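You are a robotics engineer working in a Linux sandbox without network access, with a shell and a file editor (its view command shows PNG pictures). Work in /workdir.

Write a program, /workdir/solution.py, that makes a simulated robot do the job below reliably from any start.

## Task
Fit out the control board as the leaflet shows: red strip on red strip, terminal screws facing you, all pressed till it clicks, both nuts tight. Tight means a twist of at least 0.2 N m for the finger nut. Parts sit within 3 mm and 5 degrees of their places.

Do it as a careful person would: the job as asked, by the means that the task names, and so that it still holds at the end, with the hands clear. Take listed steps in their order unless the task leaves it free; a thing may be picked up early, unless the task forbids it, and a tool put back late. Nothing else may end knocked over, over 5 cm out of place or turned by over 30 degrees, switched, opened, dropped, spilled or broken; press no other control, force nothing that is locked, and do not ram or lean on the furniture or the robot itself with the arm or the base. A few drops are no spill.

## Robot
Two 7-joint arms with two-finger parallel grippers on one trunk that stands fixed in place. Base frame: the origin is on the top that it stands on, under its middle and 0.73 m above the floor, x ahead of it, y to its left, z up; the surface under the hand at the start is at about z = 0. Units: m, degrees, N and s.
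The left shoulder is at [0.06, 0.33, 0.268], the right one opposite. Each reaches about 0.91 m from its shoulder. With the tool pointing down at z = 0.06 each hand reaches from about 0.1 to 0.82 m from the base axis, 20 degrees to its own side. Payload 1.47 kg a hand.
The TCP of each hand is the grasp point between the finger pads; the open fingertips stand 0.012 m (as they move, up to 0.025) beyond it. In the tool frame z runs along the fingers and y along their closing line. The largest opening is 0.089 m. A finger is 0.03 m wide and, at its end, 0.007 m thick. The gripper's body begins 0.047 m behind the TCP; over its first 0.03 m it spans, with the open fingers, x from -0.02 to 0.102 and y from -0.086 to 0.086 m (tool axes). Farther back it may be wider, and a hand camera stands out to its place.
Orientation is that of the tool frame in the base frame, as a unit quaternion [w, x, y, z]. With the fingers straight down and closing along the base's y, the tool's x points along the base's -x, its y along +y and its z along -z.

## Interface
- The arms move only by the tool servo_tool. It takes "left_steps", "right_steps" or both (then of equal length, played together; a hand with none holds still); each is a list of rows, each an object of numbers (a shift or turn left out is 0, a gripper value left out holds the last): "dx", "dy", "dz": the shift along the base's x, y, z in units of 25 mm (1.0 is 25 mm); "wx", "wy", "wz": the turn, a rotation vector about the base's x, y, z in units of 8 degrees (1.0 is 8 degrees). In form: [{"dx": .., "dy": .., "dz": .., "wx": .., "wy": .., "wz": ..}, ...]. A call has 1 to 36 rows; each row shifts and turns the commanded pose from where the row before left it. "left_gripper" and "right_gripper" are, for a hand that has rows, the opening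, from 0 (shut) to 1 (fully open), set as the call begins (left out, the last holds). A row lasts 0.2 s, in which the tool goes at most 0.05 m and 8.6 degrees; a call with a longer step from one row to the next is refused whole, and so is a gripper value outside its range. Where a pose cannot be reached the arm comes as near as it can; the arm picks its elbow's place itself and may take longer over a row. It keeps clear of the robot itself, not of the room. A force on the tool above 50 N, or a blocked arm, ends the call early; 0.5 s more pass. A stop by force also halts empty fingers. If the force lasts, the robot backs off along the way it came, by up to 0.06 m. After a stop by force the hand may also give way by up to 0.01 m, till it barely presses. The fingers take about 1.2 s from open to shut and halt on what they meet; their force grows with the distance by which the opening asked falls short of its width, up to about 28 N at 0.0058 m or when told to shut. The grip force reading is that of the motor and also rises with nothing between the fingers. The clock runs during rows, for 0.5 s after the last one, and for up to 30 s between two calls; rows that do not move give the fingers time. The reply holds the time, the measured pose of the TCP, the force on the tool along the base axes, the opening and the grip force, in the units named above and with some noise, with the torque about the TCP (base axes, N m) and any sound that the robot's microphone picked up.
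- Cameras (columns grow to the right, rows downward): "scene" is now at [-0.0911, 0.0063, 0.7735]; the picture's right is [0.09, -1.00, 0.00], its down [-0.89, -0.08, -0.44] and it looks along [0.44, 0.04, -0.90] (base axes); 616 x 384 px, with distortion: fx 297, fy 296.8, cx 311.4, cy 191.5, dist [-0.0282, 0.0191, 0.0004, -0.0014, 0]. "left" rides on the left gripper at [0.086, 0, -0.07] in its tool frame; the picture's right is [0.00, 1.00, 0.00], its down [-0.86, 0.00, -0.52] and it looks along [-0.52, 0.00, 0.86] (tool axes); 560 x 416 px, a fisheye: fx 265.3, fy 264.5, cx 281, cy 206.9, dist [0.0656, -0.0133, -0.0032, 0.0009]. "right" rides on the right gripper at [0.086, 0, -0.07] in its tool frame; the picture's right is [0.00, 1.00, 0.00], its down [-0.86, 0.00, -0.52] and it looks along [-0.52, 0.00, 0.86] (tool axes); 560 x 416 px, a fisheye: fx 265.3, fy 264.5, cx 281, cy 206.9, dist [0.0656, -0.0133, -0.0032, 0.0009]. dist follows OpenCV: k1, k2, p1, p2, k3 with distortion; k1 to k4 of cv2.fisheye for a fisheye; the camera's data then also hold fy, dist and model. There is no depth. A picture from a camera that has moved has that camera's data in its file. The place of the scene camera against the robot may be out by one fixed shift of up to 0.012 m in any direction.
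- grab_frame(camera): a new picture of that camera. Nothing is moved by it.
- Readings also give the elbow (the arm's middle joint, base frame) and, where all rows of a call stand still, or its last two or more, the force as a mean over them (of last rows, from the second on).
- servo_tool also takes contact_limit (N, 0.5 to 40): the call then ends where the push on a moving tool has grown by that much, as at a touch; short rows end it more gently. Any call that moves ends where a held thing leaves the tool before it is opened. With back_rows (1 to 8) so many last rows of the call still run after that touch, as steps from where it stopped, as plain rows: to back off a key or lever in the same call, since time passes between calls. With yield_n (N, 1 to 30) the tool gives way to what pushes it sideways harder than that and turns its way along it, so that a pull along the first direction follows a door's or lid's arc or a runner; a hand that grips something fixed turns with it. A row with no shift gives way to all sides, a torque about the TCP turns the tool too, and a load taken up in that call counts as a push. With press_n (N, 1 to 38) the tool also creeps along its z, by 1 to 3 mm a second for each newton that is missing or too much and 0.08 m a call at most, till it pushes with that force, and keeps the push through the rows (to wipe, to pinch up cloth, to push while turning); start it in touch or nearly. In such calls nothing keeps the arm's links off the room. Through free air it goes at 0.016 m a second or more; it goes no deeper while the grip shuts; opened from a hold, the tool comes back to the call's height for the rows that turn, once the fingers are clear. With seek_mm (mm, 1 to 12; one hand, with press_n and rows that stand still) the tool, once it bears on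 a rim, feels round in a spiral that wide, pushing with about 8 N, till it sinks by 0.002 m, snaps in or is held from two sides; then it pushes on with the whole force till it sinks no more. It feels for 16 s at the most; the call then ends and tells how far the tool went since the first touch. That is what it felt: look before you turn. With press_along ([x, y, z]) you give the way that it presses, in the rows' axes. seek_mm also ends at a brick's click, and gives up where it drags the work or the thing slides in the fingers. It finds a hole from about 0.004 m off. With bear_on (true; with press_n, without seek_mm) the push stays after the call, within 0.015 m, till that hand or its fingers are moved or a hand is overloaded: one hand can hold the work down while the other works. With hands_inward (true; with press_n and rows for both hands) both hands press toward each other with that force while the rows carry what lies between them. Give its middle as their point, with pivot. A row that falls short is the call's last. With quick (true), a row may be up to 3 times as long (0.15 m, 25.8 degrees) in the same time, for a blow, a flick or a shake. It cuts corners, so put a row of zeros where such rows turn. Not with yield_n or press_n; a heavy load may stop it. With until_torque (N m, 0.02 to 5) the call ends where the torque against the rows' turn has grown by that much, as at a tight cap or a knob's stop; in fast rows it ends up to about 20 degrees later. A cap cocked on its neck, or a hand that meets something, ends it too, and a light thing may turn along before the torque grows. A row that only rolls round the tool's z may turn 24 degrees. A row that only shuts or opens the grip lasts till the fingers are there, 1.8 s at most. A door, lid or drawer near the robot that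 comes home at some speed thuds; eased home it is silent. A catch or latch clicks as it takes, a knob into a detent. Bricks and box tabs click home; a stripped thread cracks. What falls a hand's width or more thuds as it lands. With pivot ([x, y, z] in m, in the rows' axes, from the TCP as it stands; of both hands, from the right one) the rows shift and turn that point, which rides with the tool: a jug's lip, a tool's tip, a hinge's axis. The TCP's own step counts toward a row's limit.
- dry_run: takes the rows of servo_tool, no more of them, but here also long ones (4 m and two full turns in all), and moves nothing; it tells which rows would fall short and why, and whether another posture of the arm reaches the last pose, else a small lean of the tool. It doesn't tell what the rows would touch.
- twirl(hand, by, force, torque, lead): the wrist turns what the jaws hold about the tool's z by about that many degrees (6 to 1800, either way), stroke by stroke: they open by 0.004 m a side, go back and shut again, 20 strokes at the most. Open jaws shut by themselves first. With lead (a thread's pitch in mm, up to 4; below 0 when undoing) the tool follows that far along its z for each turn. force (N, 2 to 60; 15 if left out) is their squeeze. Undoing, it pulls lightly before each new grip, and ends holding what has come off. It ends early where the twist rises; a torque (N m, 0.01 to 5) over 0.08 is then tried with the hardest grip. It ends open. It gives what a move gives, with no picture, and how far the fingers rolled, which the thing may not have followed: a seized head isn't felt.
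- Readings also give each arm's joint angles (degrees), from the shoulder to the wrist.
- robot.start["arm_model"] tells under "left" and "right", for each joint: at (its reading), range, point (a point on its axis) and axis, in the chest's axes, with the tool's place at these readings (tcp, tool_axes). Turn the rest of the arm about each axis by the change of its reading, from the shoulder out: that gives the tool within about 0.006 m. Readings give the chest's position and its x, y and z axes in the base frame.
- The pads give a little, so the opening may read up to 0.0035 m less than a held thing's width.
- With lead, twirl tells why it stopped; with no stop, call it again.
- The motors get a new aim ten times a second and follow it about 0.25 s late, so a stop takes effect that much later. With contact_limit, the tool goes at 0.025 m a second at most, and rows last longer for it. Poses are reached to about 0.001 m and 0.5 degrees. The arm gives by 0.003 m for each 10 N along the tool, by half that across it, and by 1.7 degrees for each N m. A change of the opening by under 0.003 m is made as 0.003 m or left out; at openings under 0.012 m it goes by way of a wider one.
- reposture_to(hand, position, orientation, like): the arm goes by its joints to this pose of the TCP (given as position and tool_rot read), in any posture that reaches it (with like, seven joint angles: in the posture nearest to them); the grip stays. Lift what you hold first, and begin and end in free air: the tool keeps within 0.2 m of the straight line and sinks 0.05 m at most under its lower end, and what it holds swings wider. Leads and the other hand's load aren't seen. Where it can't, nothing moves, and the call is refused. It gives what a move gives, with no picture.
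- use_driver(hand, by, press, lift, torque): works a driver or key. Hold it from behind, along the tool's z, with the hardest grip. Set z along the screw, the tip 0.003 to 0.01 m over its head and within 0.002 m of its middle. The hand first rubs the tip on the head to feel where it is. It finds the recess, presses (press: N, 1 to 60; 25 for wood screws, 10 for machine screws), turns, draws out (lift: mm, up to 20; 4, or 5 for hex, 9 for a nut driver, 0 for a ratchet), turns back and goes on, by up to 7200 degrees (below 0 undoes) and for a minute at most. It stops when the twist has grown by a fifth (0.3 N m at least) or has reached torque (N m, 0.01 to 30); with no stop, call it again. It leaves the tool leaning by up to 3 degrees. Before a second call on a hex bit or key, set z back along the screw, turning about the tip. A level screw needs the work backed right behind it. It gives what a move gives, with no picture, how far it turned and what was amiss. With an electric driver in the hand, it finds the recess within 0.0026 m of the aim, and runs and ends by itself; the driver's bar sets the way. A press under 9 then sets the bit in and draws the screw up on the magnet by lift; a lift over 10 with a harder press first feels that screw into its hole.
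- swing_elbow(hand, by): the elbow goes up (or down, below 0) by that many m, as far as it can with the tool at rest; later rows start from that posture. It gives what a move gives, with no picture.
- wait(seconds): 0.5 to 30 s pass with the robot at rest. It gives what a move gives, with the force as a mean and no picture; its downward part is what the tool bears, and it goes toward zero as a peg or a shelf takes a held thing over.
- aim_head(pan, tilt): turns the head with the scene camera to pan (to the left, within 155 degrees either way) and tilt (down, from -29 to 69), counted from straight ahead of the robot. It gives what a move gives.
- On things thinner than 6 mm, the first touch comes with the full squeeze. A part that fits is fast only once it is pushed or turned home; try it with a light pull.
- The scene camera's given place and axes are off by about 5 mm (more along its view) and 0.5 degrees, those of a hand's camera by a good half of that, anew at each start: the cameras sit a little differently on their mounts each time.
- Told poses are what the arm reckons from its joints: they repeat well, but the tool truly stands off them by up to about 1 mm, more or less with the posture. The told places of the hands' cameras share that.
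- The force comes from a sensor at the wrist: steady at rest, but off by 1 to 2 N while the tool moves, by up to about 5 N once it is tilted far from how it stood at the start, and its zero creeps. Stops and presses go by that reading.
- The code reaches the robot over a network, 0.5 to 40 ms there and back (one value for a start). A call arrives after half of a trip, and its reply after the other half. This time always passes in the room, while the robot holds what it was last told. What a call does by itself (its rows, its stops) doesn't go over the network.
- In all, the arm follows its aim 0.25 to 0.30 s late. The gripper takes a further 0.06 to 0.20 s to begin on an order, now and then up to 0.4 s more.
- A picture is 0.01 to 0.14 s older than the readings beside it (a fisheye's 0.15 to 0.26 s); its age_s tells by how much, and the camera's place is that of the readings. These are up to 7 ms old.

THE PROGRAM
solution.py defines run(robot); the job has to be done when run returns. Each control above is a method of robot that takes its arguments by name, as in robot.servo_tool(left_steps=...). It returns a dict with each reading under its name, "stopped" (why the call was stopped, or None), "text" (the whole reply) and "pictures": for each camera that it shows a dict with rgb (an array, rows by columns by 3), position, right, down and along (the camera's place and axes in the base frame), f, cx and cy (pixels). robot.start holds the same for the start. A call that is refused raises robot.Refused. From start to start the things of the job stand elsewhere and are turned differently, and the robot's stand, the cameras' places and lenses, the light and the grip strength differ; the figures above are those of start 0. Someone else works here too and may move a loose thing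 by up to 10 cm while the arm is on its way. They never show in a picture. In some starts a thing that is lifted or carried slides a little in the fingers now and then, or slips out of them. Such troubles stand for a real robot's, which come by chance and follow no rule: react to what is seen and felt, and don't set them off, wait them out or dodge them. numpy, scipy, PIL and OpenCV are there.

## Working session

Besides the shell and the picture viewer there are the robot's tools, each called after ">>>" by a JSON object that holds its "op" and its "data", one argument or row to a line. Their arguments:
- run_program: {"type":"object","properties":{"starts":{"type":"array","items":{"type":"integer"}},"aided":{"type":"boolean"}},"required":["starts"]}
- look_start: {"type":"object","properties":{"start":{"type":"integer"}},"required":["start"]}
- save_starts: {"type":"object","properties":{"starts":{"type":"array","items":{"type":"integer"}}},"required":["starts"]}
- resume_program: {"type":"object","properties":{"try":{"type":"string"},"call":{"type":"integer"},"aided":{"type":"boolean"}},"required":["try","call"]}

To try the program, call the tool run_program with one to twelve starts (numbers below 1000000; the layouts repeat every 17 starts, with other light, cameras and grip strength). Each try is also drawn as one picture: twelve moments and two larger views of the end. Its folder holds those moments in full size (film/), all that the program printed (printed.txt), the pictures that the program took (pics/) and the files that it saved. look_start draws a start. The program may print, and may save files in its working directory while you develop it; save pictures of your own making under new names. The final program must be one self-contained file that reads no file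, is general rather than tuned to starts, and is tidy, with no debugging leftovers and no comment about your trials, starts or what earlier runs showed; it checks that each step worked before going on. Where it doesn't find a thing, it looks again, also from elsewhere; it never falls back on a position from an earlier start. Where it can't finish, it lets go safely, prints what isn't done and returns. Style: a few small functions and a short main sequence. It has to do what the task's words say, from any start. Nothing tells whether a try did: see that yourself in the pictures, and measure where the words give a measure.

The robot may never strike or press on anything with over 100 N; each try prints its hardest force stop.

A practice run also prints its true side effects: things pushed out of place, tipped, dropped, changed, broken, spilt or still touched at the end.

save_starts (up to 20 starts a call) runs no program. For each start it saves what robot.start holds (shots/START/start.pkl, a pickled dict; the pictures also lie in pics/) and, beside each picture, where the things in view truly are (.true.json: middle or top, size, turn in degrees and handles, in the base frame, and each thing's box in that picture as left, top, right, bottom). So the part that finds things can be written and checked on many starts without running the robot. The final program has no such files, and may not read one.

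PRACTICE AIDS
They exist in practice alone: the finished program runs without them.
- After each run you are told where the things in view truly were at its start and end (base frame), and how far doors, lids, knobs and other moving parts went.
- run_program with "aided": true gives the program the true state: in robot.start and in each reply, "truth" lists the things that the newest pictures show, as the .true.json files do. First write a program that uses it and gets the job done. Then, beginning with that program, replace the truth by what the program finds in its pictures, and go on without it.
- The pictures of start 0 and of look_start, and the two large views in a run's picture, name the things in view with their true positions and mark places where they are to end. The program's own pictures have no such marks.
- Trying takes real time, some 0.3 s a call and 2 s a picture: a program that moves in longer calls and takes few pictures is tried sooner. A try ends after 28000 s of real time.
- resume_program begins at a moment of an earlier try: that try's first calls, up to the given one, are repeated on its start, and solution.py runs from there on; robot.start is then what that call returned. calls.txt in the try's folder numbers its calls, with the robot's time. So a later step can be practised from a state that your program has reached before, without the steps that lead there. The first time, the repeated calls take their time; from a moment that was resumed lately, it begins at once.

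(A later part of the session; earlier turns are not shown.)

```bash
cd /workdir/dev; cat src/d_arm.py
```

```text
# ---------------------------------------------------------------- what stands on the table

class Trouble(Exception):
    """A step didn't work out; the message says how."""


class Terrain:
    """Height maps of the known and of the strange things, and a map of where loose things lie, in cells of 1 mm."""
    CORNER, CELLS = np.array([-0.15, -0.85]), (1000, 1700)
    LOOSE_HEIGHT, TALLEST, SLOPE = 0.028, 0.29, 3.2

    def __init__(self):
        self.strange = np.zeros(self.CELLS, np.float32)
        self.loose = np.zeros(self.CELLS, bool)
        self.robot = self.layer([(ROBOT_BASE, pose())])
        self.set_known([])

    def cells(self, points):
        return tuple(np.clip(np.rint((points[..., axis] - self.CORNER[axis]) / MM).astype(int), 0, size - 1)
                     for axis, size in enumerate(self.CELLS))

    def beyond(self, x):
        return np.indices(self.CELLS, np.int16)[0] > (x - self.CORNER[0]) / MM

    def layer(self, items):
        """The height map of (shape, pose) pairs."""
        heights = np.zeros(self.CELLS, np.float32)
        solids = (carry(placed, solid.corners) for shape, placed in items for solid in shape.solids)
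        for corners in sorted(solids, key=lambda corners: corners[:, 2].max()):
            outline = cv2.convexHull(np.int32(self.cells(corners)[::-1]).T.copy())
            cv2.fillConvexPoly(heights, outline, float(corners[:, 2].max()))
        return heights

    def set_known(self, items):
        self.known = np.maximum(self.robot, self.layer(items))
        self.update()

    def set_strange(self, covered):
        """Takes what covers these cells to rise from its front edge as steeply as a standing leaflet."""
        rows = np.arange(self.CELLS[0], dtype=np.float32)[:, None]
        behind = cv2.dilate(rows - np.maximum.accumulate(rows * ~covered), np.ones((1, 25), np.uint8)) * MM
        self.strange = np.minimum(behind * self.SLOPE + 0.015, self.TALLEST) * covered
        self.update()

    def update(self):
        self.heights = np.maximum(self.known, self.strange)
        self.grown = {margin: cv2.dilate(self.heights, cv2.getStructuringElement(cv2.MORPH_ELLIPSE, (2 * margin + 1,) * 2))
                      for margin in (2, 9)}

    def clearance(self, points, margin=9):
        """The least height of the points over what stands within a margin (2 or 9 mm) of them."""
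        return (points[..., 2] - self.grown[margin][self.cells(points)]).min(-1)

    def room(self):
        """For each cell, how far the bare table reaches round it."""
        return cv2.distanceTransform(np.uint8(~self.loose & (self.heights == 0)), cv2.DIST_L2, 3) * MM

    def may_bear(self, point):
        """Whether a loose part could lie at a point."""
        return self.robot[self.cells(point)] == 0 and self.strange[self.cells(point)] < 0.04

    def crowding(self, points):
        """How many of the points may be inside loose things."""
        return np.count_nonzero(self.loose[self.cells(points)] & (points[:, 2] < self.LOOSE_HEIGHT))


# ---------------------------------------------------------------- the arms

LINKS = [(0, 0, 0), (0, 0, 0.293), (0.0525, 0, 0), (-0.0775, 0, 0.3425), (0, 0, 0), (-0.076, 0, 0), (0, 0, 0.247)]
EASY_LOW, EASY_HIGH = np.array([-130, -75, -1, 50, -110, 15, -168]), np.array([130, 85, 1, 176, 110, 135, 168])


class Link:
    """The robot's controls, with the latest readings."""

    def __init__(self, robot):
        self.robot, self.readings = robot, robot.start
        self.clicked = False  # set when the microphone picks up a click

    def call(self, control, **arguments):
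        try:
            self.readings = getattr(self.robot, control)(**arguments)
        except self.robot.Refused as refusal:
            raise Trouble(f'{control} was refused: {refusal}') from refusal
        self.clicked |= any(line.startswith('heard') and ('snap' in line or 'click' in line)
                           for line in self.readings['text'].splitlines())
        return self.readings

    def picture(self, camera):
        picture = self.robot.grab_frame(camera=camera)['pictures'][camera]
        axes = Rotation.from_matrix(np.c_[picture['right'], picture['down'], picture['along']]).as_matrix()
        return picture, pose(axes, picture['position'])


class Arm:
    def __init__(self, link, side, terrain):
        self.link, self.side, self.terrain = link, side, terrain
        self.sign = 1 if side == 'right' else -1
        self.shoulder = np.array([0.06, -0.33 * self.sign, 0.268])
        self.home = pointing_down((0.27, -0.58 * self.sign, 0.33), -50 * self.sign)
        self.parked = self.posture(self.home)
        self.eye = CAMERA_MOUNT  # the camera's pose in the tool frame
        self.aim = self.tool  # the pose last commanded
        self.other, self.busy = None, False
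        self.load = None  # the kind of part in the fingers and its pose in the tool frame
        self.lying = None  # a pose in which that part can be put down

    def reading(self, name):
        return np.array(self.link.readings[f'{self.side}_{name}'], float)

    @property
    def tool(self):
        return pose(Rotation.from_quat(np.roll(self.reading('tool_rot'), -1)).as_matrix(), self.reading('position'))

    @property
    def joints(self):
        return self.reading('joint angles')

    @property
    def opening(self):
        return float(self.reading('opening'))

    @property
    def fingers(self):
        return finger_shape(round(self.opening, 4)), self.tool

    @property
    def held(self):
        kind, grip = self.load
        return Part(kind, self.tool @ grip)

    def check_load(self):
        if self.opening < 2 * MM:
            raise Trouble(f'the {self.load[0].name} has left the {self.side} hand')

    def look(self):
        picture, camera = self.link.picture(self.side)
        tool = pose((camera @ inv(CAMERA_MOUNT))[:3, :3], self.reading('position'))
        return View(picture, tool @ self.eye, tool, self.opening)

    # --- kinematics

    def chain(self, joints):
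        """The tool's pose and the places of the joints."""
        frame, places = shift(*self.shoulder), []
        for number, (angle, link) in enumerate(zip(joints, LINKS)):
            frame = frame @ turn(Y if number % 2 else Z * self.sign, angle) @ shift(*link)
            places.append(frame[:3, 3])
        return frame @ HALF_TURN, places

    def posture(self, tool):
        """The elbow-up joint angles for a tool pose, or None where they would be awkward."""
        along = tool[:3, 2]
        wrist = tool[:3, 3] - 0.247 * along - self.shoulder
        upper, lower = math.hypot(0.293, 0.0525), math.hypot(0.3425, 0.0775)
        forearm = unit(wrist)
        for _ in range(30):
            aside = unit(forearm - along * (forearm @ along))
            target = wrist - 0.076 * aside
            span = min(max(norm(target), 0.1), upper + lower - 0.005)
            swing = math.atan2(target[1], target[0])
            lift = (math.acos(target[2] / norm(target)) - math.atan2(0.0525, 0.293)
                    - math.acos((upper ** 2 + span ** 2 - lower ** 2) / (2 * upper * span)))
            bend = (math.pi + math.atan2(0.0525, 0.293) + math.atan2(0.0775, 0.3425)
                    - math.acos((upper ** 2 + lower ** 2 - span ** 2) / (2 * upper * lower)))
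            before, slope = forearm, lift + bend
            forearm = np.array([math.sin(slope) * math.cos(swing), math.sin(slope) * math.sin(swing), math.cos(slope)])
            if norm(forearm - before) < 1e-3:
                break
        hinge, wrist_hinge = np.array([-math.sin(swing), math.cos(swing), 0]), np.cross(forearm, along)
        roll = math.atan2(np.cross(hinge, wrist_hinge) @ forearm, hinge @ wrist_hinge)
        spin = math.atan2(np.cross(aside, tool[:3, 0]) @ along, aside @ tool[:3, 0])
        joints = np.degrees([swing * self.sign, lift, 0, bend, roll * self.sign,
                             math.acos(np.clip(forearm @ along, -1, 1)), spin * self.sign])
        reached = norm(forearm - before) < 1e-3 and span == norm(target)
        return joints if reached and (joints >= EASY_LOW).all() and (joints <= EASY_HIGH).all() else None

    def strain(self, tool):
        """How awkward it is to hold the palm and the links at a pose; infinite where that can't be done."""
        joints = self.posture(tool)
        if (joints is None or self.terrain.clearance(self.bulk(joints)) < 0.004
                or self.gap_to(joints, self.other.parked) < 0.005):
            return math.inf
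        return self.awkwardness(joints)

    def awkwardness(self, joints):
        """Grows toward the joints' limits, across the robot's front and near the other arm's base."""
        return ((((2 * joints - EASY_LOW - EASY_HIGH) / (EASY_HIGH - EASY_LOW)) ** 4).sum() * 1.3
                + max(joints[0] - 55, 0) / 15 + 150 * max(0.06 - self.gap_to(joints, self.other.parked), 0))

    def effort(self, joints):
        """How awkward a posture is, and how far from the present one."""
        return self.awkwardness(joints) + min(np.abs(joints - self.joints).max() / 60, 1)

    def balls(self, joints):
        """Balls (x, y, z, radius) that enclose the links and the hand."""
        tool, places = self.chain(joints)
        line = [self.shoulder * [1, 1, 0.3], self.shoulder, places[2], places[3], places[5], carry(tool, -0.12 * Z)]
        links = np.vstack([np.linspace(a, b, 4, endpoint=False) for a, b in zip(line, line[1:])])
        hand = carry(tool, [(0, -0.035, -0.09), (0, 0.035, -0.09), (0.075, 0, -0.08), (0, -0.03, -0.035),
                            (0, 0.03, -0.035), (0, 0, 0.012)])
        return np.vstack([np.c_[links, np.repeat([0.06, 0.075, 0.065, 0.055, 0.05], 4)],
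                          np.c_[hand, [0.05, 0.05, 0.04, 0.03, 0.03, 0.03]]])

    def bulk(self, joints):
        """Points on the palm, the wrist and the forearm."""
        balls = self.balls(joints)[10:20]
        balls = balls[norm((balls[:, :3] - self.shoulder)[:, :2], axis=1) > 0.14]
        shell = unit(np.array([step for step in itertools.product((-1, 0, 1), (-1, 0, 1), (-1, 0)) if any(step)], float))
        return np.vstack([carry(self.chain(joints)[0], PALM_POINTS),
                          (balls[:, None, :3] + balls[:, None, 3:] * shell).reshape(-1, 3)])

    def gap_to(self, joints, other_joints):
        mine, theirs = self.balls(joints), self.other.balls(other_joints)
        return (norm(mine[:, None, :3] - theirs[:, :3], axis=-1) - mine[:, 3:] - theirs[:, 3]).min()

    def can_pass(self, joints):
        """Whether the arm, with its fingers and load, stays well clear of the table's things in this posture."""
        tool = self.chain(joints)[0]
        points = carry(tool, finger_points(round(self.opening, 3))[::3])
        if self.load:
            kind, grip = self.load
            points = np.vstack([points, carry(tool @ grip, kind.points[::7])])
        bulk = self.bulk(joints)
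        return (min(points[:, 2].min(), bulk[:, 2].min()) > Terrain.LOOSE_HEIGHT + 0.005
                and self.terrain.clearance(points) > 0.008 and self.terrain.clearance(bulk) > 0.004)

    # --- motion

    def servo(self, rows, opening=None, **options):
        if opening is not None:
            options[f'{self.side}_gripper'] = float(np.clip(opening / FULL_OPENING, 0, 1))
        return self.link.call('servo_tool', **{f'{self.side}_steps': rows}, **options)

    def move(self, goal, step, settle=0, **options):
        """Plays a straight line from the commanded pose, which the tool follows only to within a millimetre."""
        move = goal[:3, 3] - self.aim[:3, 3]
        spin = self.aim[:3, :3] @ offset(self.aim, goal)[3:]
        count = min(math.ceil(max(norm(move) / step, norm(spin) / 7, 1)), 32)
        row = dict(zip(('dx', 'dy', 'dz', 'wx', 'wy', 'wz'), np.r_[move / 0.025, spin / 8] / count))
        stopped = self.servo([row] * count + [{}] * settle, **options)['stopped']
        self.aim = goal if not stopped and is_near(self.tool, goal, 1.8) else self.tool
        return stopped

    def glide(self, goal, settle=2, step=0.03, **options):
        """A straight move through free air."""
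        stopped = self.move(goal, step, settle, **options)
        if not stopped and not is_near(self.tool, goal, 1.8):
            stopped = self.move(goal, step, settle)
        if stopped or not is_near(self.tool, goal, 5):
            raise Trouble(f'the {self.side} hand fell short: {stopped or "out of reach"}')

    def feel_to(self, goal, limit=4.0, step=0.004):
        """A slow straight move that ends at a touch; tells how far (m) it stayed short."""
        self.move(goal, step, 1, contact_limit=limit)
        return norm(self.tool[:3, 3] - goal[:3, 3])

    def press(self, force, rows=6):
        """Pushes along the fingers and gives way to the sides."""
        self.servo([{}] * rows, press_n=force, yield_n=1)
        self.aim = self.tool

    def twirl(self, **options):
        reply = self.link.call('twirl', hand=self.side, **options)
        self.aim = self.tool
        return reply

    def set_opening(self, opening):
        self.servo([{}], opening)

    def route(self, start, joints, goal, margin):
        """The lowest clear way: straight up, across by the joints, straight down. Gives the two corners."""
        def between(one, other):
            return np.linspace(one, other, 2 + int(np.abs(other - one).max() / 4))

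        end, others = self.posture(goal), self.other.joints
        if end is None or self.gap_to(end, others) < 0:
            return None
        least_gap = min(self.gap_to(joints, others) - MM, self.gap_to(end, others) - MM, margin)
        for rise in (0, 0.015, 0.03, 0.05, 0.08, 0.12, 0.18, 0.25, 0.32):
            level = min(start[2, 3], goal[2, 3]) + rise
            up, over = (shift(z=max(level - corner[2, 3], 0)) @ corner for corner in (start, goal))
            first, last = joints if level <= start[2, 3] else self.posture(up), self.posture(over)
            if first is not None and last is not None and all(map(self.can_pass, between(first, last))) and all(
                    self.gap_to(passing, others) > least_gap
                    for leg in ((joints, first), (first, last), (last, end)) for passing in between(*leg)):
                return up, over
        return None

    def routes(self, goal):
        """Ways to a pose, the direct one if there is one, else over a stop high in front of the shoulder."""
        for margin in (0.04, 0):
            direct = self.route(self.tool, self.joints, goal, margin)
            if direct:
                return [(*direct, goal)]
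            for across in (0, 0.15, -0.15):
                stop = pointing_down(self.shoulder + (0.27, across * self.sign, 0.06), 0)
                there = self.route(self.tool, self.joints, stop, margin)
                onward = there and self.route(stop, self.posture(stop), goal, margin)
                if onward:
                    return [(*there, stop), (*onward, goal)]
        return None

    def travel(self, goal, settle=2, opening=None):
        """Goes to a pose in free air, round whatever is in the way; the other hand makes room if it may."""
        ways = self.routes(goal)
        if not self.other.busy and (not ways or self.gap_to(self.posture(goal), self.other.joints) < 0.06):
            with self.keeping_still(), contextlib.suppress(Trouble):
                self.other.park()
            ways = self.routes(goal)
        if not ways:
            raise Trouble(f'the {self.side} hand finds no clear way')
        for up, over, end in ways:
            if up[2, 3] > self.tool[2, 3] + MM:
                self.glide(up, settle=0)
            if np.abs(self.posture(over) - self.joints).max() > 12:
                self.swing_to(over, self.posture(over))
            elif over[2, 3] > end[2, 3] + MM:
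                self.glide(over, settle=0)
            if end is not goal and over[2, 3] > end[2, 3] + MM:
                self.glide(end, settle=0)
        if settle or opening is not None or not is_near(self.tool, goal, 2):
            self.glide(goal, settle, opening=opening)

    def swing_to(self, goal, joints):
        """Goes by the joints, in legs that keep near a straight line; in short straight lines where that is refused."""
        path = np.linspace(self.joints, joints, 2 + int(np.abs(joints - self.joints).max() / 8))
        poses = np.array([self.chain(posture)[0] for posture in path])
        places, middle = poses[:, :3, 3], len(path) // 2
        if (norm(places - np.linspace(*places[[0, -1]], len(path)), axis=1).max() > 0.18
                or places[:, 2].min() < places[[0, -1], 2].min() - 0.04):
            self.swing_to(poses[middle], path[middle])
            return self.swing_to(goal, joints)
        try:
            stopped = self.link.call('reposture_to', hand=self.side, position=goal[:3, 3].tolist(), like=joints.tolist(),
                                     orientation=np.roll(Rotation.from_matrix(goal[:3, :3]).as_quat(), 1).tolist())['stopped']
        except Trouble:
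            for stop in (*poses[1:-1], goal):
                if self.move(stop, 0.03) or not is_near(self.tool, stop, 5):
                    self.break_free()
                    raise
        else:
            self.aim = self.tool if stopped else goal
            if stopped:
                raise Trouble(f'the {self.side} hand was stopped: {stopped}')

    def break_free(self):
        """Feels its way a little toward the free air over the middle of the table."""
        self.feel_to(shift(*0.07 * unit((0.3, 0, 0.25) - self.aim[:3, 3])) @ self.aim, step=0.005)

    def park(self):
        if not is_near(self.tool, self.home, 10):
            self.travel(self.home, settle=0)

    @contextlib.contextmanager
    def keeping_still(self):
        """Keeps the other hand from sending this one out of its way."""
        before, self.busy = self.busy, True
        try:
            yield
        finally:
            self.busy = before

    @contextlib.contextmanager
    def retreating(self, refuge, opening):
        """Takes the hand back to a pose in free air should a step at close quarters go wrong."""
        try:
            yield
        except Trouble:
            if not self.load:
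                self.set_opening(max(opening, self.opening + 0.004))
            self.move(refuge, 0.004, 2)
            raise
```

```bash
cd /workdir/dev; cat src/e_bench.py src/f_find.py
```

```text
# ---------------------------------------------------------------- getting to know the table

SURVEY = [(0.30, -0.10, 10, 28), (0.33, -0.40, 0, 18), (0.22, -0.09, 115, 15), (0.24, -0.52, -110, 15),
          (0.33, -0.22, -75, 10)]  # x, y, camera side and pitch of the right hand; the left one mirrors them


class Bench:
    """The two arms and what is known of the table."""

    def __init__(self, robot):
        self.link, self.terrain = Link(robot), Terrain()
        self.arms = left, right = [Arm(self.link, side, self.terrain) for side in ('left', 'right')]
        left.other, right.other = right, left
        self.board = None
        self.fitted = []   # (shape, pose in the board's frame) of the board and of what has been fitted
        self.scenery = []  # (shape, pose) of other things that are known
        self.views = []    # the latest pictures of the whole table
        self.visited = []  # points at which these pictures are out of date, or have been followed up
        self.parts = []    # loose parts that have been seen from close by
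        self.misses = []   # tool poses at which a grasp has failed
        self.chance = np.random.default_rng(0)

    @property
    def assembly(self):
        return [(shape, self.board @ placed) for shape, placed in self.fitted]

    @property
    def fixed(self):
        return self.assembly + self.scenery

    def redraw(self):
        self.terrain.set_known(self.fixed)

    def is_over_board(self, point, margin=0.0):
        return (np.abs(carry(inv(self.board), point)[:2]) < BOARD.corners.max(0)[:2] + margin).all()

    def scene_view(self):
        return View(*self.link.picture('scene'))

    def misgivings(self, tool):
        """A cost for tool poses near those at which something has gone wrong."""
        return sum(6 / (1 + (offset(tool, miss) ** 2).sum() / 200) for miss in self.misses)

    @contextlib.contextmanager
    def attempting(self, hold):
        """Remembers a hold that goes wrong, so that the next one chosen is a different one."""
        try:
            yield
        except Trouble:
            self.misses.append(hold.tool)
            raise


def unfold(bench):
    """Lifts both hands over everything on the table and parks them at the sides."""
    for arm in bench.arms:
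        x, y, z = arm.tool[:3, 3]
        arm.glide(shift(z=max(0.34 - z, 0)) @ arm.tool, settle=0)
    for arm in sorted(bench.arms, key=lambda arm: arm.sign * arm.tool[1, 3]):
        arm.travel(arm.home, settle=0)


def spot_board(bench):
    for pan, tilt in ((0, 60), (12, 50), (-12, 50)):
        bench.link.call('aim_head', pan=pan, tilt=tilt)
        view = bench.scene_view()
        middle = np.array([0.32, 0, 0.01])
        _, match, placed = search(Patch(view, middle, 0.36, Z, 0.003), BOARD,
                                      [shift(*middle[:2]) @ turn(Z, yaw) for yaw in range(-32, 33, 8)], slide=0.3)[0]
        if match > 0.4:
            return refine([Patch(view, placed[:3, 3], 0.15)], [(BOARD, placed)], placed, (20, 20, 0, 0, 0, 10))[0] @ placed
    raise Trouble('the board is nowhere to be seen')


def survey(bench, stray=0.0):
    """Pictures of the whole table from above; the viewpoints stray from the usual ones by some share."""
    bench.views, bench.visited, bench.parts = [], [], []
    for arm in bench.arms:
        arm.other.park()
        for viewpoint in SURVEY:
            x, y, side, pitch = viewpoint + stray * bench.chance.uniform(-1, 1, 4) * (0.05, 0.06, 40, 12)
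            with contextlib.suppress(Trouble):
                arm.travel(pointing_down((x, y * arm.sign, 0.25 - 0.05 * stray), side * arm.sign, pitch))
                bench.views.append(arm.look())


def board_views(bench, arm):
    """Pictures of the board from all round."""
    arm.other.park()
    views = []
    for side in np.array([120, 60, 0, -60, -120]) * arm.sign + bearing(bench.board[:3, 3] - arm.shoulder):
        for height in (0.11, 0.15, 0.2):
            goal = pointing_down(bench.board[:3, 3] + height * Z, side) @ shift(-0.05)
            if arm.strain(goal) < math.inf and arm.routes(goal):
                arm.travel(goal, settle=3)
                views.append(arm.look())
                break
    return views


def calibrate(views, board):
    """The hand camera's true place on the tool, and the board's pose, from pictures of the board."""
    spotted = [search(Patch(view, board[:3, 3], 0.14, Z, 0.0015), BOARD, [board], slide=0.03)[0][2] for view in views]
    board = pose(board[:3, :3], np.median(spotted, 0)[:3, 3])

    def placed(values):
        return board @ nudge([values[0], values[1], 0, 0, 0, values[2]])

    def scene(values, view):
        return [(BOARD, view.tool @ inv(nudge(values[3:])) @ inv(view.tool) @ placed(values))]

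    values, _ = fit([Patch(view, carry(board, 0.015 * Z), 0.115, pitch=0.0009) for view in views], scene,
                    (0.5, 0.5, 0.4, 0.5, 0.5, 0.8, 0.3, 0.3, 0.3), np.array([10, 10, 5, 3, 3, 3, 1, 1, 1]),
                    (2.1, 1.2, 0.7))
    return nudge(values[3:]) @ CAMERA_MOUNT, placed(values)


def overview(view):
    """The table as one picture shows it, seen from above, without what is only glimpsed at a low angle."""
    x, y, height = view.camera[:3, 3]
    patch = Patch(view, (x, y, 0.004), 1.5 * height, Z, max(height / 170, MM))
    patch.usable &= norm(patch.points()[..., :2] - (x, y), axis=-1) < 1.6 * height
    return patch


def least_over(terrain, patches, images):
    """For each cell of the terrain, the least value that any of the patches has there (2 where none sees it)."""
    least = np.full(terrain.CELLS, 2, np.float32)
    for patch, image in zip(patches, images):
        corners = (patch.points()[(0, 0, -1), (0, -1, 0), :2] - terrain.CORNER)[:, ::-1] / MM
        warp = cv2.getAffineTransform(np.float32([(0, 0), (1, 0), (0, 1)]) * (patch.size - 1), np.float32(corners))
        least = np.minimum(least, cv2.warpAffine(np.where(patch.usable, image, np.float32(2)), warp,
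                                                 terrain.CELLS[::-1], flags=cv2.INTER_NEAREST, borderValue=2))
    return least


def map_strange(bench):
    """Enters whatever is large and not wood, such as the leaflets, in the terrain."""
    terrain, patches = bench.terrain, [overview(view) for view in bench.views]
    evidence = [blur(patch.unlike('wood') - np.minimum(np.minimum(patch.unlike('metal'), patch.unlike('black')), 0.5), 2)
                for patch in patches]
    covered = (least_over(terrain, patches, evidence) > 0) & ~grow(terrain.known > 0, 6)
    covered[:terrain.cells(0.2 * X)[0]] = False
    covered = ~grow(~grow(covered, 2), 2)
    terrain.set_strange(covered & grow(~grow(~covered, 30), 38))


def map_loose(bench, views, besides=()):
    """Notes where the pictures show loose things, other than the given (shape, pose) pairs."""
    patches = [overview(view) for view in views]
    least = least_over(bench.terrain, patches, [blur(patch.unexplained([*bench.fixed, *besides]), 1) for patch in patches])
    bench.terrain.loose = np.where(least < 2, grow((least > 0.4) & (least < 2), 1), bench.terrain.loose)


def patches_at(views, point, radius, count, axis=None, pitch=0.0):
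    """Patches round a point from the nearest few of the views that show it whole."""
    views = sorted(views, key=lambda view: norm((view.camera[:3, 3] - point) * (1.6, 1.6, 1)))
    shown = (view for view in views if view.sample(point + np.mgrid[-1:2, -1:2, :1].T[0] * radius / 3)[1].all())
    return [Patch(view, point, radius, axis, pitch) for view in itertools.islice(shown, count)]


def find_tray(bench):
    near = carry(bench.board, (0, -0.2, 0))
    patches = patches_at(bench.views, near, 0.2, 3, Z, 0.002)
    poses = [pose(bench.board[:3, :3], near) @ turn(Z, yaw) for yaw in range(-30, 31, 6)]
    _, match, placed = max((search(patch, TRAY, poses, bench.fixed, 0.12)[0] for patch in patches), key=lambda e: e[0])
    if match > 0.5:
        patches = patches_at(bench.views, placed[:3, 3], 0.09, 3)
        bench.scenery = [(TRAY, refine(patches, [(TRAY, placed)], placed, (10, 10, 0, 0, 0, 10))[0] @ placed)]
        bench.redraw()


def prepare(bench):
    """Finds the board, calibrates both hand cameras on it and maps the table."""
    terrain = bench.terrain
    terrain.set_strange(terrain.beyond(0.39))
    unfold(bench)
    bench.board, bench.fitted = spot_board(bench), [(BOARD, pose())]
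    terrain.set_strange(terrain.beyond(bench.board[0, 3] + 0.14))
    bench.redraw()
    for arm in bench.arms:
        arm.eye, bench.board = calibrate(board_views(bench, arm), bench.board)
    bench.redraw()
    survey(bench)
    find_tray(bench)
    map_strange(bench)
    map_loose(bench, bench.views)


# ---------------------------------------------------------------- finding the parts

def poses_at(bench, kind, point, rests, step):
    """The ways in which a part may lie round a point."""
    ground = np.median(bench.terrain.known[bench.terrain.cells(point + np.mgrid[-2:3, -2:3, :1].T * 0.005)])
    return [shift(*point[:2], ground) @ kind.resting(rest, yaw) for rest in rests
            for yaw in range(0, 360 // (len(kind.twins) if rest[2, 2] ** 2 > 0.99 else 1), step)]


def glimpses(bench, kind):
    """Points, not yet visited, at which the part's colour stands out, the plainest first."""
    found = []
    for patch in map(overview, bench.views):
        merit = np.maximum(patch.unexplained(bench.fixed) - patch.unlike(kind.colour), 0) * patch.usable
        merit = blur(merit, min(kind.shape.radius, 0.06) / 3.5 / patch.pitch)
        peaks = (merit == cv2.dilate(merit, np.ones((9, 9), np.uint8))) & (merit > 0.08)
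        found += zip(merit[peaks], patch.points()[peaks])
    points = []
    for _, point in sorted(found, key=lambda entry: -entry[0]):
        in_reach = 0 < point[0] < 0.66 and abs(point[1]) < 0.62
        if (in_reach and bench.terrain.may_bear(point)
                and is_apart(point, points, kind.shape.radius * 0.9) and is_apart(point, bench.visited, 0.016)):
            points.append(point)
    return points


def is_apart(point, others, distance):
    return all(norm((point - other)[:2]) > distance for other in others)


def leads(bench, kind, thorough):
    """Points at which the pictures of the table seem to show a part: those on the board, then the likeliest."""
    found, radius = [], kind.shape.radius
    for point in glimpses(bench, kind)[:25]:
        poses = poses_at(bench, kind, point, kind.rests[:None if thorough else 2], 10 if kind is BRIDGE else 30)
        results = [search(patch, kind.shape, poses, bench.fixed, radius * 0.7)[0]
                   for patch in patches_at(bench.views, point, radius * 1.7 + 0.008, 2, Z, radius / 16)]
        if results:
            score, match = np.mean([result[:2] for result in results], 0)
            if score > (10 if thorough else 25) and match > (0.25 if thorough else 0.45):
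                middle = Part(kind, results[0][2]).middle
                found.append((match + bench.is_over_board(middle), middle))
    return [point for _, point in sorted(found, key=lambda entry: -entry[0])]


def close_view(bench, point, radius):
    """A picture of what lies at a point, from as near as a hand can easily get."""
    options = []
    for arm, distance, side, pitch in itertools.product(bench.arms, (0.06, 0.09, 0.13, 0.2), range(0, 360, 30),
                                                        (0, 20, -20, 40)):
        tool = pointing_down(point, side, pitch) @ shift(-0.035, 0, -max(distance, radius * 1.2))
        joints = arm.posture(tool)
        if joints is not None:
            options.append((arm.effort(joints) + 30 * distance + abs(pitch) / 40 + bench.chance.random() / 2,
                            arm, tool, joints))
    for _, arm, tool, joints in sorted(options, key=lambda option: option[0]):
        sight = np.linspace(point + 0.012 * Z, (tool @ arm.eye)[:3, 3], 30)[3:]
        if arm.can_pass(joints) and bench.terrain.clearance(sight, 2) > 0:
            with contextlib.suppress(Trouble):
                arm.travel(tool, opening=FULL_OPENING)
                return arm.look()
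    raise Trouble('no hand gets near enough to look')


def guesses_at(bench, view, point, wanted):
    """The likeliest readings of what lies at a point, among the parts whose colour shows there."""
    radius = max(wanted.shape.radius, 0.018)
    patch, core = (Patch(view, point, size, Z, radius / 22) for size in (radius * 1.8, radius * 0.9))
    found = [(search(patch, kind.shape, poses_at(bench, kind, point, [rest], 5 if kind is BRIDGE else 20),
                     bench.fixed, radius * 0.55)[0], kind)
             for kind in KINDS for rest in kind.rests
             if kind is wanted or BRIDGE not in (kind, wanted) and np.mean(core.unlike(kind.colour) < 0.3) > 0.02]
    return [Part(kind, placed) for (_, _, placed), kind in sorted(found, key=lambda entry: -entry[0][0])[:4]]


def identify(bench, views, guesses):
    """Fits each guess to the pictures. Gives those that match the latest one, the best first."""
    point, radius = guesses[0].middle, max(guesses[0].kind.shape.radius * 1.1, 0.024)
    patches = [Patch(view, point, radius, pitch=radius / 90) for view in views]
    leeway = (3, 3, 0.5, 2, 2, 10) if len(views) == 1 else (3, 3, 1.5, 5, 5, 10)
    found = []
    for guess in guesses:
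        motion, gain = refine(patches, [guess.item], shift(*guess.middle), leeway, fixed=bench.fixed)
        scores, matches = zip(*(search(patch, guess.kind.shape, [motion @ guess.pose], bench.fixed)[0][:2]
                                for patch in patches))
        if matches[-1] > 0.35 and scores[-1] > 15:
            found.append((sum(scores) + 0.5 * gain * (patches[0].pitch / MM) ** 2, Part(guess.kind, motion @ guess.pose)))
    return [part for _, part in sorted(found, key=lambda entry: -entry[0])]


def find(bench, kind):
    """Looks for a loose part, over the whole table again if need be. Gives a close picture and its readings."""
    for sweep in range(4):
        if sweep or not bench.views:
            survey(bench, stray=min(sweep / 2, 1))
            map_loose(bench, bench.views)
        known, tried = [part.middle for part in bench.parts if part.kind is kind], []
        for point in itertools.chain(known, (point for thorough in (False, True)[:1 + (sweep > 0)]
                                             for point in leads(bench, kind, thorough)[:4])):
            if is_apart(point, tried, 0.012):
                tried.append(point)
                view = close_view(bench, point, kind.shape.radius)
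                guesses = identify(bench, [view], guesses_at(bench, view, point, kind))
                note_part(bench, point, guesses[:1])
                if guesses and guesses[0].kind is kind:
                    return view, guesses
    raise Trouble(f'no loose {kind.name} is to be found')


def note_part(bench, point, parts):
    """Replaces what was known of a point by the parts that lie there now."""
    points = [point, *(part.middle for part in parts)]
    bench.visited += points
    bench.parts = [*parts, *(part for part in bench.parts if is_apart(part.middle, points, 0.012))]
```

```bash
cd /workdir/dev; cat src/g_plan.py src/h_handle.py
```

```text
# ---------------------------------------------------------------- choosing how to take hold

SKIM, STANDOFF = 0.8 * MM, 0.04  # the fingertips' height over the ground at a grasp; the length of an approach
PURPOSE_COSTS = {'fit': 0, 'pass': 6, 'move': 12, 'drag': 19}
DRAG = 0.045                     # how far a part is drawn out of a tight place
HOVER, RELEASE = 0.052, 0.006    # the height of a part over its seat before it is fitted; how far the fingers then open


@dataclass
class Hold:
    """A way to take a part: to fit it at once, to pass it to the other hand, or just to move or drag it."""
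    purpose: str
    tool: np.ndarray
    width: float
    opening: float
    cost: float


def swept(tool, width, opening):
    """Points that the fingers' ends pass as they shut."""
    return carry(tool, np.vstack([points[points[:, 2] > -0.02]
                                  for points in map(finger_points, np.round([opening, width], 3))]))


def top_holds(terrain, part):
    if part.pose[2, 2] > 0.95:
        upright = shift(*part.pose[:3, 3]) @ turn(Z, bearing(part.pose[:, 0]))
        for twin, (grip, width), slack in itertools.product(part.kind.twins, part.kind.grips, (0.012, 0.006)):
            tool = upright @ twin @ inv(grip)
            if terrain.clearance(swept(tool, width, width + slack), 2) > 0:
                yield Hold('fit', tool, width, width + slack, 0.006 / slack + grip[2, 3] * 100)


def side_holds(terrain, part, skew):
    """Holds as deep as the ground allows, closing at a skew to one of the part's axes, the hand leaning either way."""
    kind = part.kind
    head = (max(height for _, height in kind.holds) - 1.2) * MM
    twins = kind.twins[:(len(kind.twins) + 1) // 2] if abs(part.pose[2, 2]) > 0.9 else [UPRIGHT]
    for placed, axis in itertools.product([part.pose @ twin for twin in twins], range(3)):
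        if abs(placed[2, axis]) > 0.6:
            continue
        points, across = carry(placed, kind.points), bearing(placed[:, axis]) + skew
        span = points @ turn(Z, across)[:3, 0]
        square = skew == 0 and abs(placed[2, axis]) < 0.3
        if square:
            span = kind.points[:, axis]
            faces = [points[np.abs(span - end) < 0.6 * MM] for end in (span.min(), span.max())]
        else:
            faces = [points[np.abs((points - part.middle) @ turn(Z, across)[:3, 1]) < kind.shape.radius / 4]]
        width = np.ptp(span)
        for side, pitch, slack in itertools.product((90, -90), (0, 12, -12, 25, -22, -31, 40, 52), (0.012, 0.006)):
            if width + slack > 0.08:
                continue
            level = pointing_down(part.middle, across + side)
            tool = level @ turn(Y, pitch) @ shift(z=-fingertip(width))
            moves = np.linspace(-1, 1, 65)[:, None] * max(0.024, kind.shape.radius / 3) * level[:3, 0]
            fingers = swept(tool, width, width + slack)
            lifts = SKIM - terrain.clearance(fingers[fingers[:, 2] < 0.045] + moves[:, None], 2)
            moves = (moves[:, None] + (lifts[:, None] + np.arange(12) * MM)[..., None] * Z).reshape(-1, 3)
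            area = np.min([pad_area(carry(inv(tool), face), moves @ tool[:3, :3], width) for face in faces], 0)
            edge = carry(inv(placed) @ tool, [(x, 0, fingertip(width) - back) for x in (-0.015, 0.015)
                                              for back in (0, 0.027)])[:, 2].max() + moves @ placed[:3, 2]
            cost = (30 / (area + 0.1) + 0.02 * norm(moves, axis=1) / MM + 0.006 / slack + abs(pitch) / 40
                    + np.tile(np.arange(12), len(lifts)) * 0.1 + 4 * (axis == 2) + abs(skew) / 10)
            leaves_head = (edge < head) & (axis < 2) & square & (kind is not BRIDGE)
            for purpose, costs in (('move', cost), ('pass', np.where(leaves_head, cost, np.inf))):
                best = costs.argmin()
                if area[best] > 7 and costs[best] < np.inf:
                    yield Hold(purpose, shift(*moves[best]) @ tool, width, width + slack, costs[best])


def tip_holds(terrain, part):
    """Poses of the shut hand, upright or leaning, in which its lowest edge is on top of the part."""
    top = np.r_[part.middle[:2], carry(part.pose, part.kind.points)[:, 2].max()]
    for side, pitch, roll in itertools.product(range(0, 360, 20), (0, -20, 20, 40), (0, 20, -20)):
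        tool = pointing_down(top, side, pitch) @ turn(X, roll)
        tips = carry(tool, finger_points(0))
        tool = shift(*top - tips[tips[:, 2] < tips[:, 2].min() + MM].mean(0)) @ tool
        if terrain.clearance(carry(tool, finger_points(0)), 2) > 0:
            yield Hold('drag', tool, 0, 0, (abs(pitch) + abs(roll)) / 15)


def pad_area(face, moves, width):
    """How many square millimetres of a face (tool frame) the pad covers after each of some moves of the tool."""
    face = np.unique(np.round(face[:, ::2] / MM), axis=0) * MM
    return ((np.abs(face[:, 0] - moves[:, :1]) < 0.015) & (face[:, 1] - moves[:, 2:] < fingertip(width))).sum(1)


def seatings(arm, kind, grip, width, seat):
    """The turns of the part with which the arm can bring it to its seat, with their cost, the easiest first."""
    options = []
    for twin in kind.twins:
        tool = seat @ twin @ inv(grip)
        strain = max(arm.strain(shift(z=height) @ tool) for height in (0, HOVER))
        if strain < math.inf:
            options.append((strain + 10 * (arm.terrain.clearance(swept(tool, width, width + RELEASE), 2) < 0), twin))
    return sorted(options, key=lambda option: option[0])


def receiving_grips(taker, kind, given, width, seat):
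    """The grips in which a hand can take a part from the other one and then fit it: (cost, grip, width)."""
    found = []
    for number, (grip, own_width) in enumerate(kind.grips):
        places = seatings(taker, kind, grip, own_width, seat)
        if places and not hands_clash(inv(given), round(width + 0.01, 3), inv(grip), round(own_width + 0.01, 3)):
            found.append((places[0][0] + 2 * abs(grip[1, :3] @ given[1, :3]) + number // 2, grip, own_width))
    return sorted(found, key=lambda entry: entry[0])


def leads_on(arm, part, hold, seat):
    """Whether the arm can make a hold and go on from it as intended."""
    grip = inv(hold.tool) @ part.pose
    if arm.strain(hold.tool) + arm.strain(shift(z=STANDOFF) @ hold.tool) == math.inf:
        return False
    if hold.purpose == 'fit':
        return bool(seatings(arm, part.kind, grip, hold.width, seat))
    return hold.purpose != 'pass' or bool(receiving_grips(arm.other, part.kind, grip, hold.width, seat))


def best_hold(bench, part, seat, makeshifts=True):
    """The arm and the hold with which to take a part, or None; skewed holds and drags where square ones are poor."""
    terrain, best = bench.terrain, (math.inf, None)
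    families = [itertools.chain(top_holds(terrain, part), side_holds(terrain, part, 0))]
    if makeshifts:
        families += [*(side_holds(terrain, part, skew) for skew in (15, -15, 30, -30, 45)), tip_holds(terrain, part)]
    for number, holds in enumerate(families):
        options = []
        for hold in holds:
            points = np.vstack([swept(hold.tool, hold.width, hold.opening), *[carry(hold.tool, PALM_POINTS)] * 20])
            cost = (hold.cost + PURPOSE_COSTS[hold.purpose] + min(terrain.crowding(points) / 30, 10)
                    + bench.misgivings(hold.tool))
            options += [(cost + arm.effort(joints), arm, hold) for arm in bench.arms
                        if (joints := arm.posture(hold.tool)) is not None]
        for cost, arm, hold in sorted(options, key=lambda option: option[0]):
            if cost < best[0] and leads_on(arm, part, hold, seat):
                best = cost, (arm, hold)
        if best[0] < 19 + number * 0.7:
            break
    return best[1]


# ---------------------------------------------------------------- taking, moving and passing parts

def squeeze(arm, width):
    """Shuts the fingers, and checks that they hold something of about this width."""
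    arm.set_opening(0)
    if not max(width * 0.6 - 2 * MM, 2 * MM) < arm.opening < width + 2.5 * MM:
        raise Trouble(f'the {arm.side} fingers shut to {arm.opening / MM:.1f} mm, not to {width / MM:.1f} mm')


def aim(bench, kind, seat):
    """Brings a hand over a loose part and looks again until it is sure of it. Gives the arm, the hold and the part."""
    view, guesses = find(bench, kind)
    views = [view]
    for _ in range(4):
        part = guesses[0]
        map_loose(bench, views, [part.item])
        plan = best_hold(bench, part, seat)
        if plan is None:
            note_part(bench, part.middle, [])
            raise Trouble(f'no hand can get hold of the {kind.name}')
        arm, hold = plan
        with bench.attempting(hold):
            arm.travel(shift(z=STANDOFF) @ hold.tool, opening=min(hold.width + 0.035, FULL_OPENING))
        views = [view, arm.look()]
        guesses = identify(bench, views, guesses[:3])
        note_part(bench, part.middle, guesses[:1])
        if not guesses or guesses[0].kind is not kind:
            raise Trouble(f'the {kind.name} is no longer where it was seen')
        seen = guesses[0]
        change = min((offset(part.pose, seen.pose @ twin) for twin in kind.twins), key=norm)
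        spin = 0 if kind.twins is ROUND and part.pose[2, 2] ** 2 > 0.9 else (part.pose[:3, :3] @ change[3:])[2]
        if norm(seen.middle - part.middle) < 2 * MM and abs(spin) < 5 and norm(change[3:]) < 16:
            motion = shift(*(seen.middle - part.middle)[:2]) @ about(part.middle, turn(Z, spin))
            hold.tool = motion @ hold.tool
            return arm, hold, Part(kind, motion @ part.pose)
    raise Trouble(f'the pictures of the {kind.name} do not agree')


def take(bench, arm, hold, part):
    """Lowers the fingers round a part, grips it and lifts it."""
    with bench.attempting(hold), arm.retreating(shift(z=STANDOFF) @ hold.tool, hold.opening):
        arm.glide(shift(z=STANDOFF * 0.7) @ hold.tool, opening=hold.opening)
        if arm.feel_to(hold.tool) > 2 * MM:
            raise Trouble(f'the fingers met something on their way to the {part.kind.name}')
        squeeze(arm, hold.width)
        grip = inv(pose(hold.tool[:3, :3], arm.tool[:3, 3])) @ part.pose
        arm.load, arm.lying = (part.kind, shift(y=-carry(grip, part.kind.shape.middle)[1]) @ grip), part.pose
        arm.glide(shift(z=STANDOFF + 0.005) @ arm.aim, settle=0, step=0.012)
        arm.check_load()
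    note_part(bench, part.middle, [])


def free_spots(bench, radius):
    """Points of the bare table with room round them, the handiest first."""
    terrain = bench.terrain
    points = np.mgrid[0.16:0.46:0.015, -0.48:0.48:0.015, :1].T.reshape(-1, 3)
    spare = terrain.room()[terrain.cells(points)] - radius
    cost = -np.minimum(spare, 0.035) * 12 + np.abs(points[:, 0] - 0.28) + np.abs(points[:, 1]) * 0.3
    return points[spare > 0.005][np.argsort(cost[spare > 0.005])]


def resting_places(bench, arm):
    """The places on the bare table at which the arm can put its part down as it lay before, the handiest first."""
    kind, grip = arm.load
    lying, terrain, options = kind.resting(arm.lying), bench.terrain, []
    for rank, spot in enumerate(free_spots(bench, kind.shape.radius * (0.4 if kind is BRIDGE else 1))[:240:4]):
        for yaw in range(0, 360, 20):
            part = Part(kind, shift(*spot) @ turn(Z, yaw) @ lying)
            joints = arm.posture(part.pose @ inv(grip))
            if joints is not None:
                options.append((rank / 15 + arm.effort(joints) + bench.chance.random() / 2, part))
    for _, part in sorted(options, key=lambda option: option[0]):
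        tool = part.pose @ inv(grip)
        points = np.vstack([carry(part.pose, kind.points), swept(tool, arm.opening, arm.opening + 0.012)])
        if not (terrain.heights[terrain.cells(points)].any() or terrain.crowding(points)
                or arm.strain(tool) + arm.strain(shift(z=STANDOFF + 0.005) @ tool) == math.inf):
            yield part


def set_down(bench, arm, seat):
    """Puts the held part on the bare table, if it can at a place from which it can be taken and fitted."""
    def is_handy(part):
        plan = seat is not None and best_hold(bench, part, seat, makeshifts=False)
        return plan and plan[1].purpose != 'move'

    grip, places = arm.load[1], list(itertools.islice(resting_places(bench, arm), 12))
    for part in itertools.chain(filter(is_handy, places), places):
        tool = part.pose @ inv(grip)
        try:
            arm.travel(shift(z=STANDOFF + 0.005) @ tool, settle=0)
        except Trouble:
            arm.check_load()
            continue
        arm.feel_to(shift(z=3 * MM) @ tool, 3)
        arm.feel_to(shift(z=-MM) @ tool, 3, MM)
        bench.terrain.loose |= bench.terrain.layer([part.item]) > 0
        note_part(bench, part.middle, [part])
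        return let_go(arm)
    raise Trouble(f'there is no room to put the {arm.load[0].name} down')


def drag(bench, arm, hold, part):
    """Draws a part out of a tight place, under the tips of the shut fingers."""
    terrain, points, room = bench.terrain, carry(part.pose, part.kind.points[::5]), bench.terrain.room()

    def hindrance(way):
        track = (points + np.linspace(0.2, 1, 5)[:, None, None] * way).reshape(-1, 3)
        return (100 * np.mean(terrain.heights[terrain.cells(track)] > points[:, 2].min() + MM)
                + 10 * terrain.crowding(track) / len(track) - 20 * room[terrain.cells(part.middle + way)]
                + 20 * norm((part.middle + way - (0.28, 0, 0)) * (1, 0.5, 0)) + bench.chance.random() / 2
                + max(arm.strain(shift(*way + height * Z) @ hold.tool) for height in (0, STANDOFF)) / 10)

    way = min((turn(Z, angle)[:3, 0] * DRAG for angle in range(0, 360, 15)), key=hindrance)
    bench.misses.append(hold.tool)
    arm.set_opening(0)
    arm.feel_to(shift(z=-4 * MM) @ hold.tool, 2)
    arm.servo([dict(zip(('dx', 'dy'), way / 0.025 / 12))] * 12, press_n=4, press_along=[0, 0, -1])
    arm.aim = arm.tool
    arm.glide(shift(z=STANDOFF + 0.005) @ arm.aim, settle=0, step=0.012)
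    note_part(bench, part.middle, [Part(part.kind, shift(*way / 2) @ part.pose)])


def let_go(arm, by=0.01):
    arm.load = None
    arm.set_opening(arm.opening + by)
    arm.glide(shift(z=STANDOFF + 0.005) @ arm.tool, settle=0, step=0.012)


def meeting(bench, arm, relations):
    """A pose for a hand, low over the bare table, at which the other one can take up one of some lists of poses
    (in the first hand's frame). The lists come with a cost; gives the pose and the number of the list."""
    other, options = arm.other, []
    for _ in range(3000):
        x, y, z, side, pitch, roll = bench.chance.uniform((0.14, -0.25, 0.08, 0, -100, -40), (0.45, 0.25, 0.22, 360, 100, 40))
        tool = pointing_down((x, y, z), side, pitch) @ turn(X, roll)
        if tool[1, 2] * arm.sign < -0.2 or (joints := arm.posture(tool)) is None:
            continue
        over_board = bench.is_over_board(tool[:3, 3], 0.04)
        for number, (cost, poses) in enumerate(relations):
            if (tool @ poses[0])[2, 2] < 0.2 and (facing := other.posture(tool @ poses[0])) is not None:
                options.append((cost + arm.effort(joints) + other.effort(facing) + 2 * over_board + 10 * z, number, tool, joints))
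    for _, number, tool, joints in sorted(options, key=lambda option: option[0]):
        postures = [other.posture(tool @ step) for step in relations[number][1]]
        if (all(facing is not None and other.can_pass(facing) for facing in postures)
                and arm.gap_to(joints, postures[0]) > 0.005 and all(
                    arm.posture(tool @ shift(z=-back)) is not None and arm.can_pass(arm.posture(tool @ shift(z=-back)))
                    for back in (0, 0.05))):
            return tool, number
    raise Trouble('the hands find no place to meet')


def gauge(holder, views, leeway):
    """Corrects the held part's pose in the fingers, in which it may have slid or turned, from pictures."""
    part, hands = holder.held, [arm.fingers for arm in (holder, holder.other)]
    patches = [Patch(view, part.middle, part.kind.shape.radius * 1.6, past_fingers=False) for view in views]
    motion, _ = refine(patches, [part.item], pose(holder.tool[:3, :3], part.middle), leeway, (3.2, 2.1, 1.2, 0.7), hands)
    holder.load = part.kind, inv(holder.tool) @ motion @ part.pose


def hand_over(bench, giver, seat):
    """Passes the held part to the other hand, which takes it by its head. Gives that arm."""
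    taker, (kind, given) = giver.other, giver.load
    grips = receiving_grips(taker, kind, given, giver.opening, seat)
    tool, number = meeting(bench, giver, [(cost, [given @ inv(grip) @ shift(z=-back) for back in (0.06, 0)])
                                          for cost, grip, _ in grips])
    _, grip, width = grips[number]
    giver.travel(tool)
    with giver.keeping_still():
        taker.travel(giver.held.pose @ inv(grip) @ shift(z=-0.06), settle=0)
    taker.glide(giver.held.pose @ inv(grip) @ shift(z=-0.03), settle=3, opening=width + 0.035)
    giver.check_load()
    gauge(giver, [giver.look(), taker.look()], (3, 1, 3, 1, 8, 1))
    goals = (giver.held.pose @ inv(grip) @ shift(z=-back * MM) for back in np.arange(0, 3, 0.5))
    goal = next((goal for goal in goals if not hands_clash(giver.tool, round(giver.opening, 3), goal, round(width, 3))), None)
    if goal is None:
        raise Trouble(f'too little of the {kind.name} stands out of the fingers')
    with taker.retreating(goal @ shift(z=-0.06), width + 0.01):
        taker.glide(goal @ shift(z=-0.018), opening=width + 0.01)
        if taker.feel_to(goal) > 2 * MM:
            raise Trouble(f'the fingers met something on their way to the {kind.name}')
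        squeeze(taker, width)
    taker.load, taker.lying, giver.load = (kind, inv(goal) @ giver.held.pose), UPRIGHT, None
    giver.set_opening(giver.opening + 0.012)
    giver.glide(giver.tool @ shift(z=-0.05), settle=3, step=0.012, opening=FULL_OPENING)
    taker.check_load()
    gauge(taker, [giver.look(), taker.look()], (2, 0, 2, 0, 1, 0))
    return taker


def fetch(bench, kind, seat):
    """Gets a part into a hand in a grip in which it can be fitted. Gives that arm."""
    for _ in range(4):
        arm, hold, part = aim(bench, kind, seat)
        if hold.purpose == 'drag':
            drag(bench, arm, hold, part)
            continue
        take(bench, arm, hold, part)
        if hold.purpose != 'move':
            return arm if hold.purpose == 'fit' else hand_over(bench, arm, seat)
        set_down(bench, arm, seat)
    raise Trouble(f'the {kind.name} cannot be laid so that it can be fitted')
```

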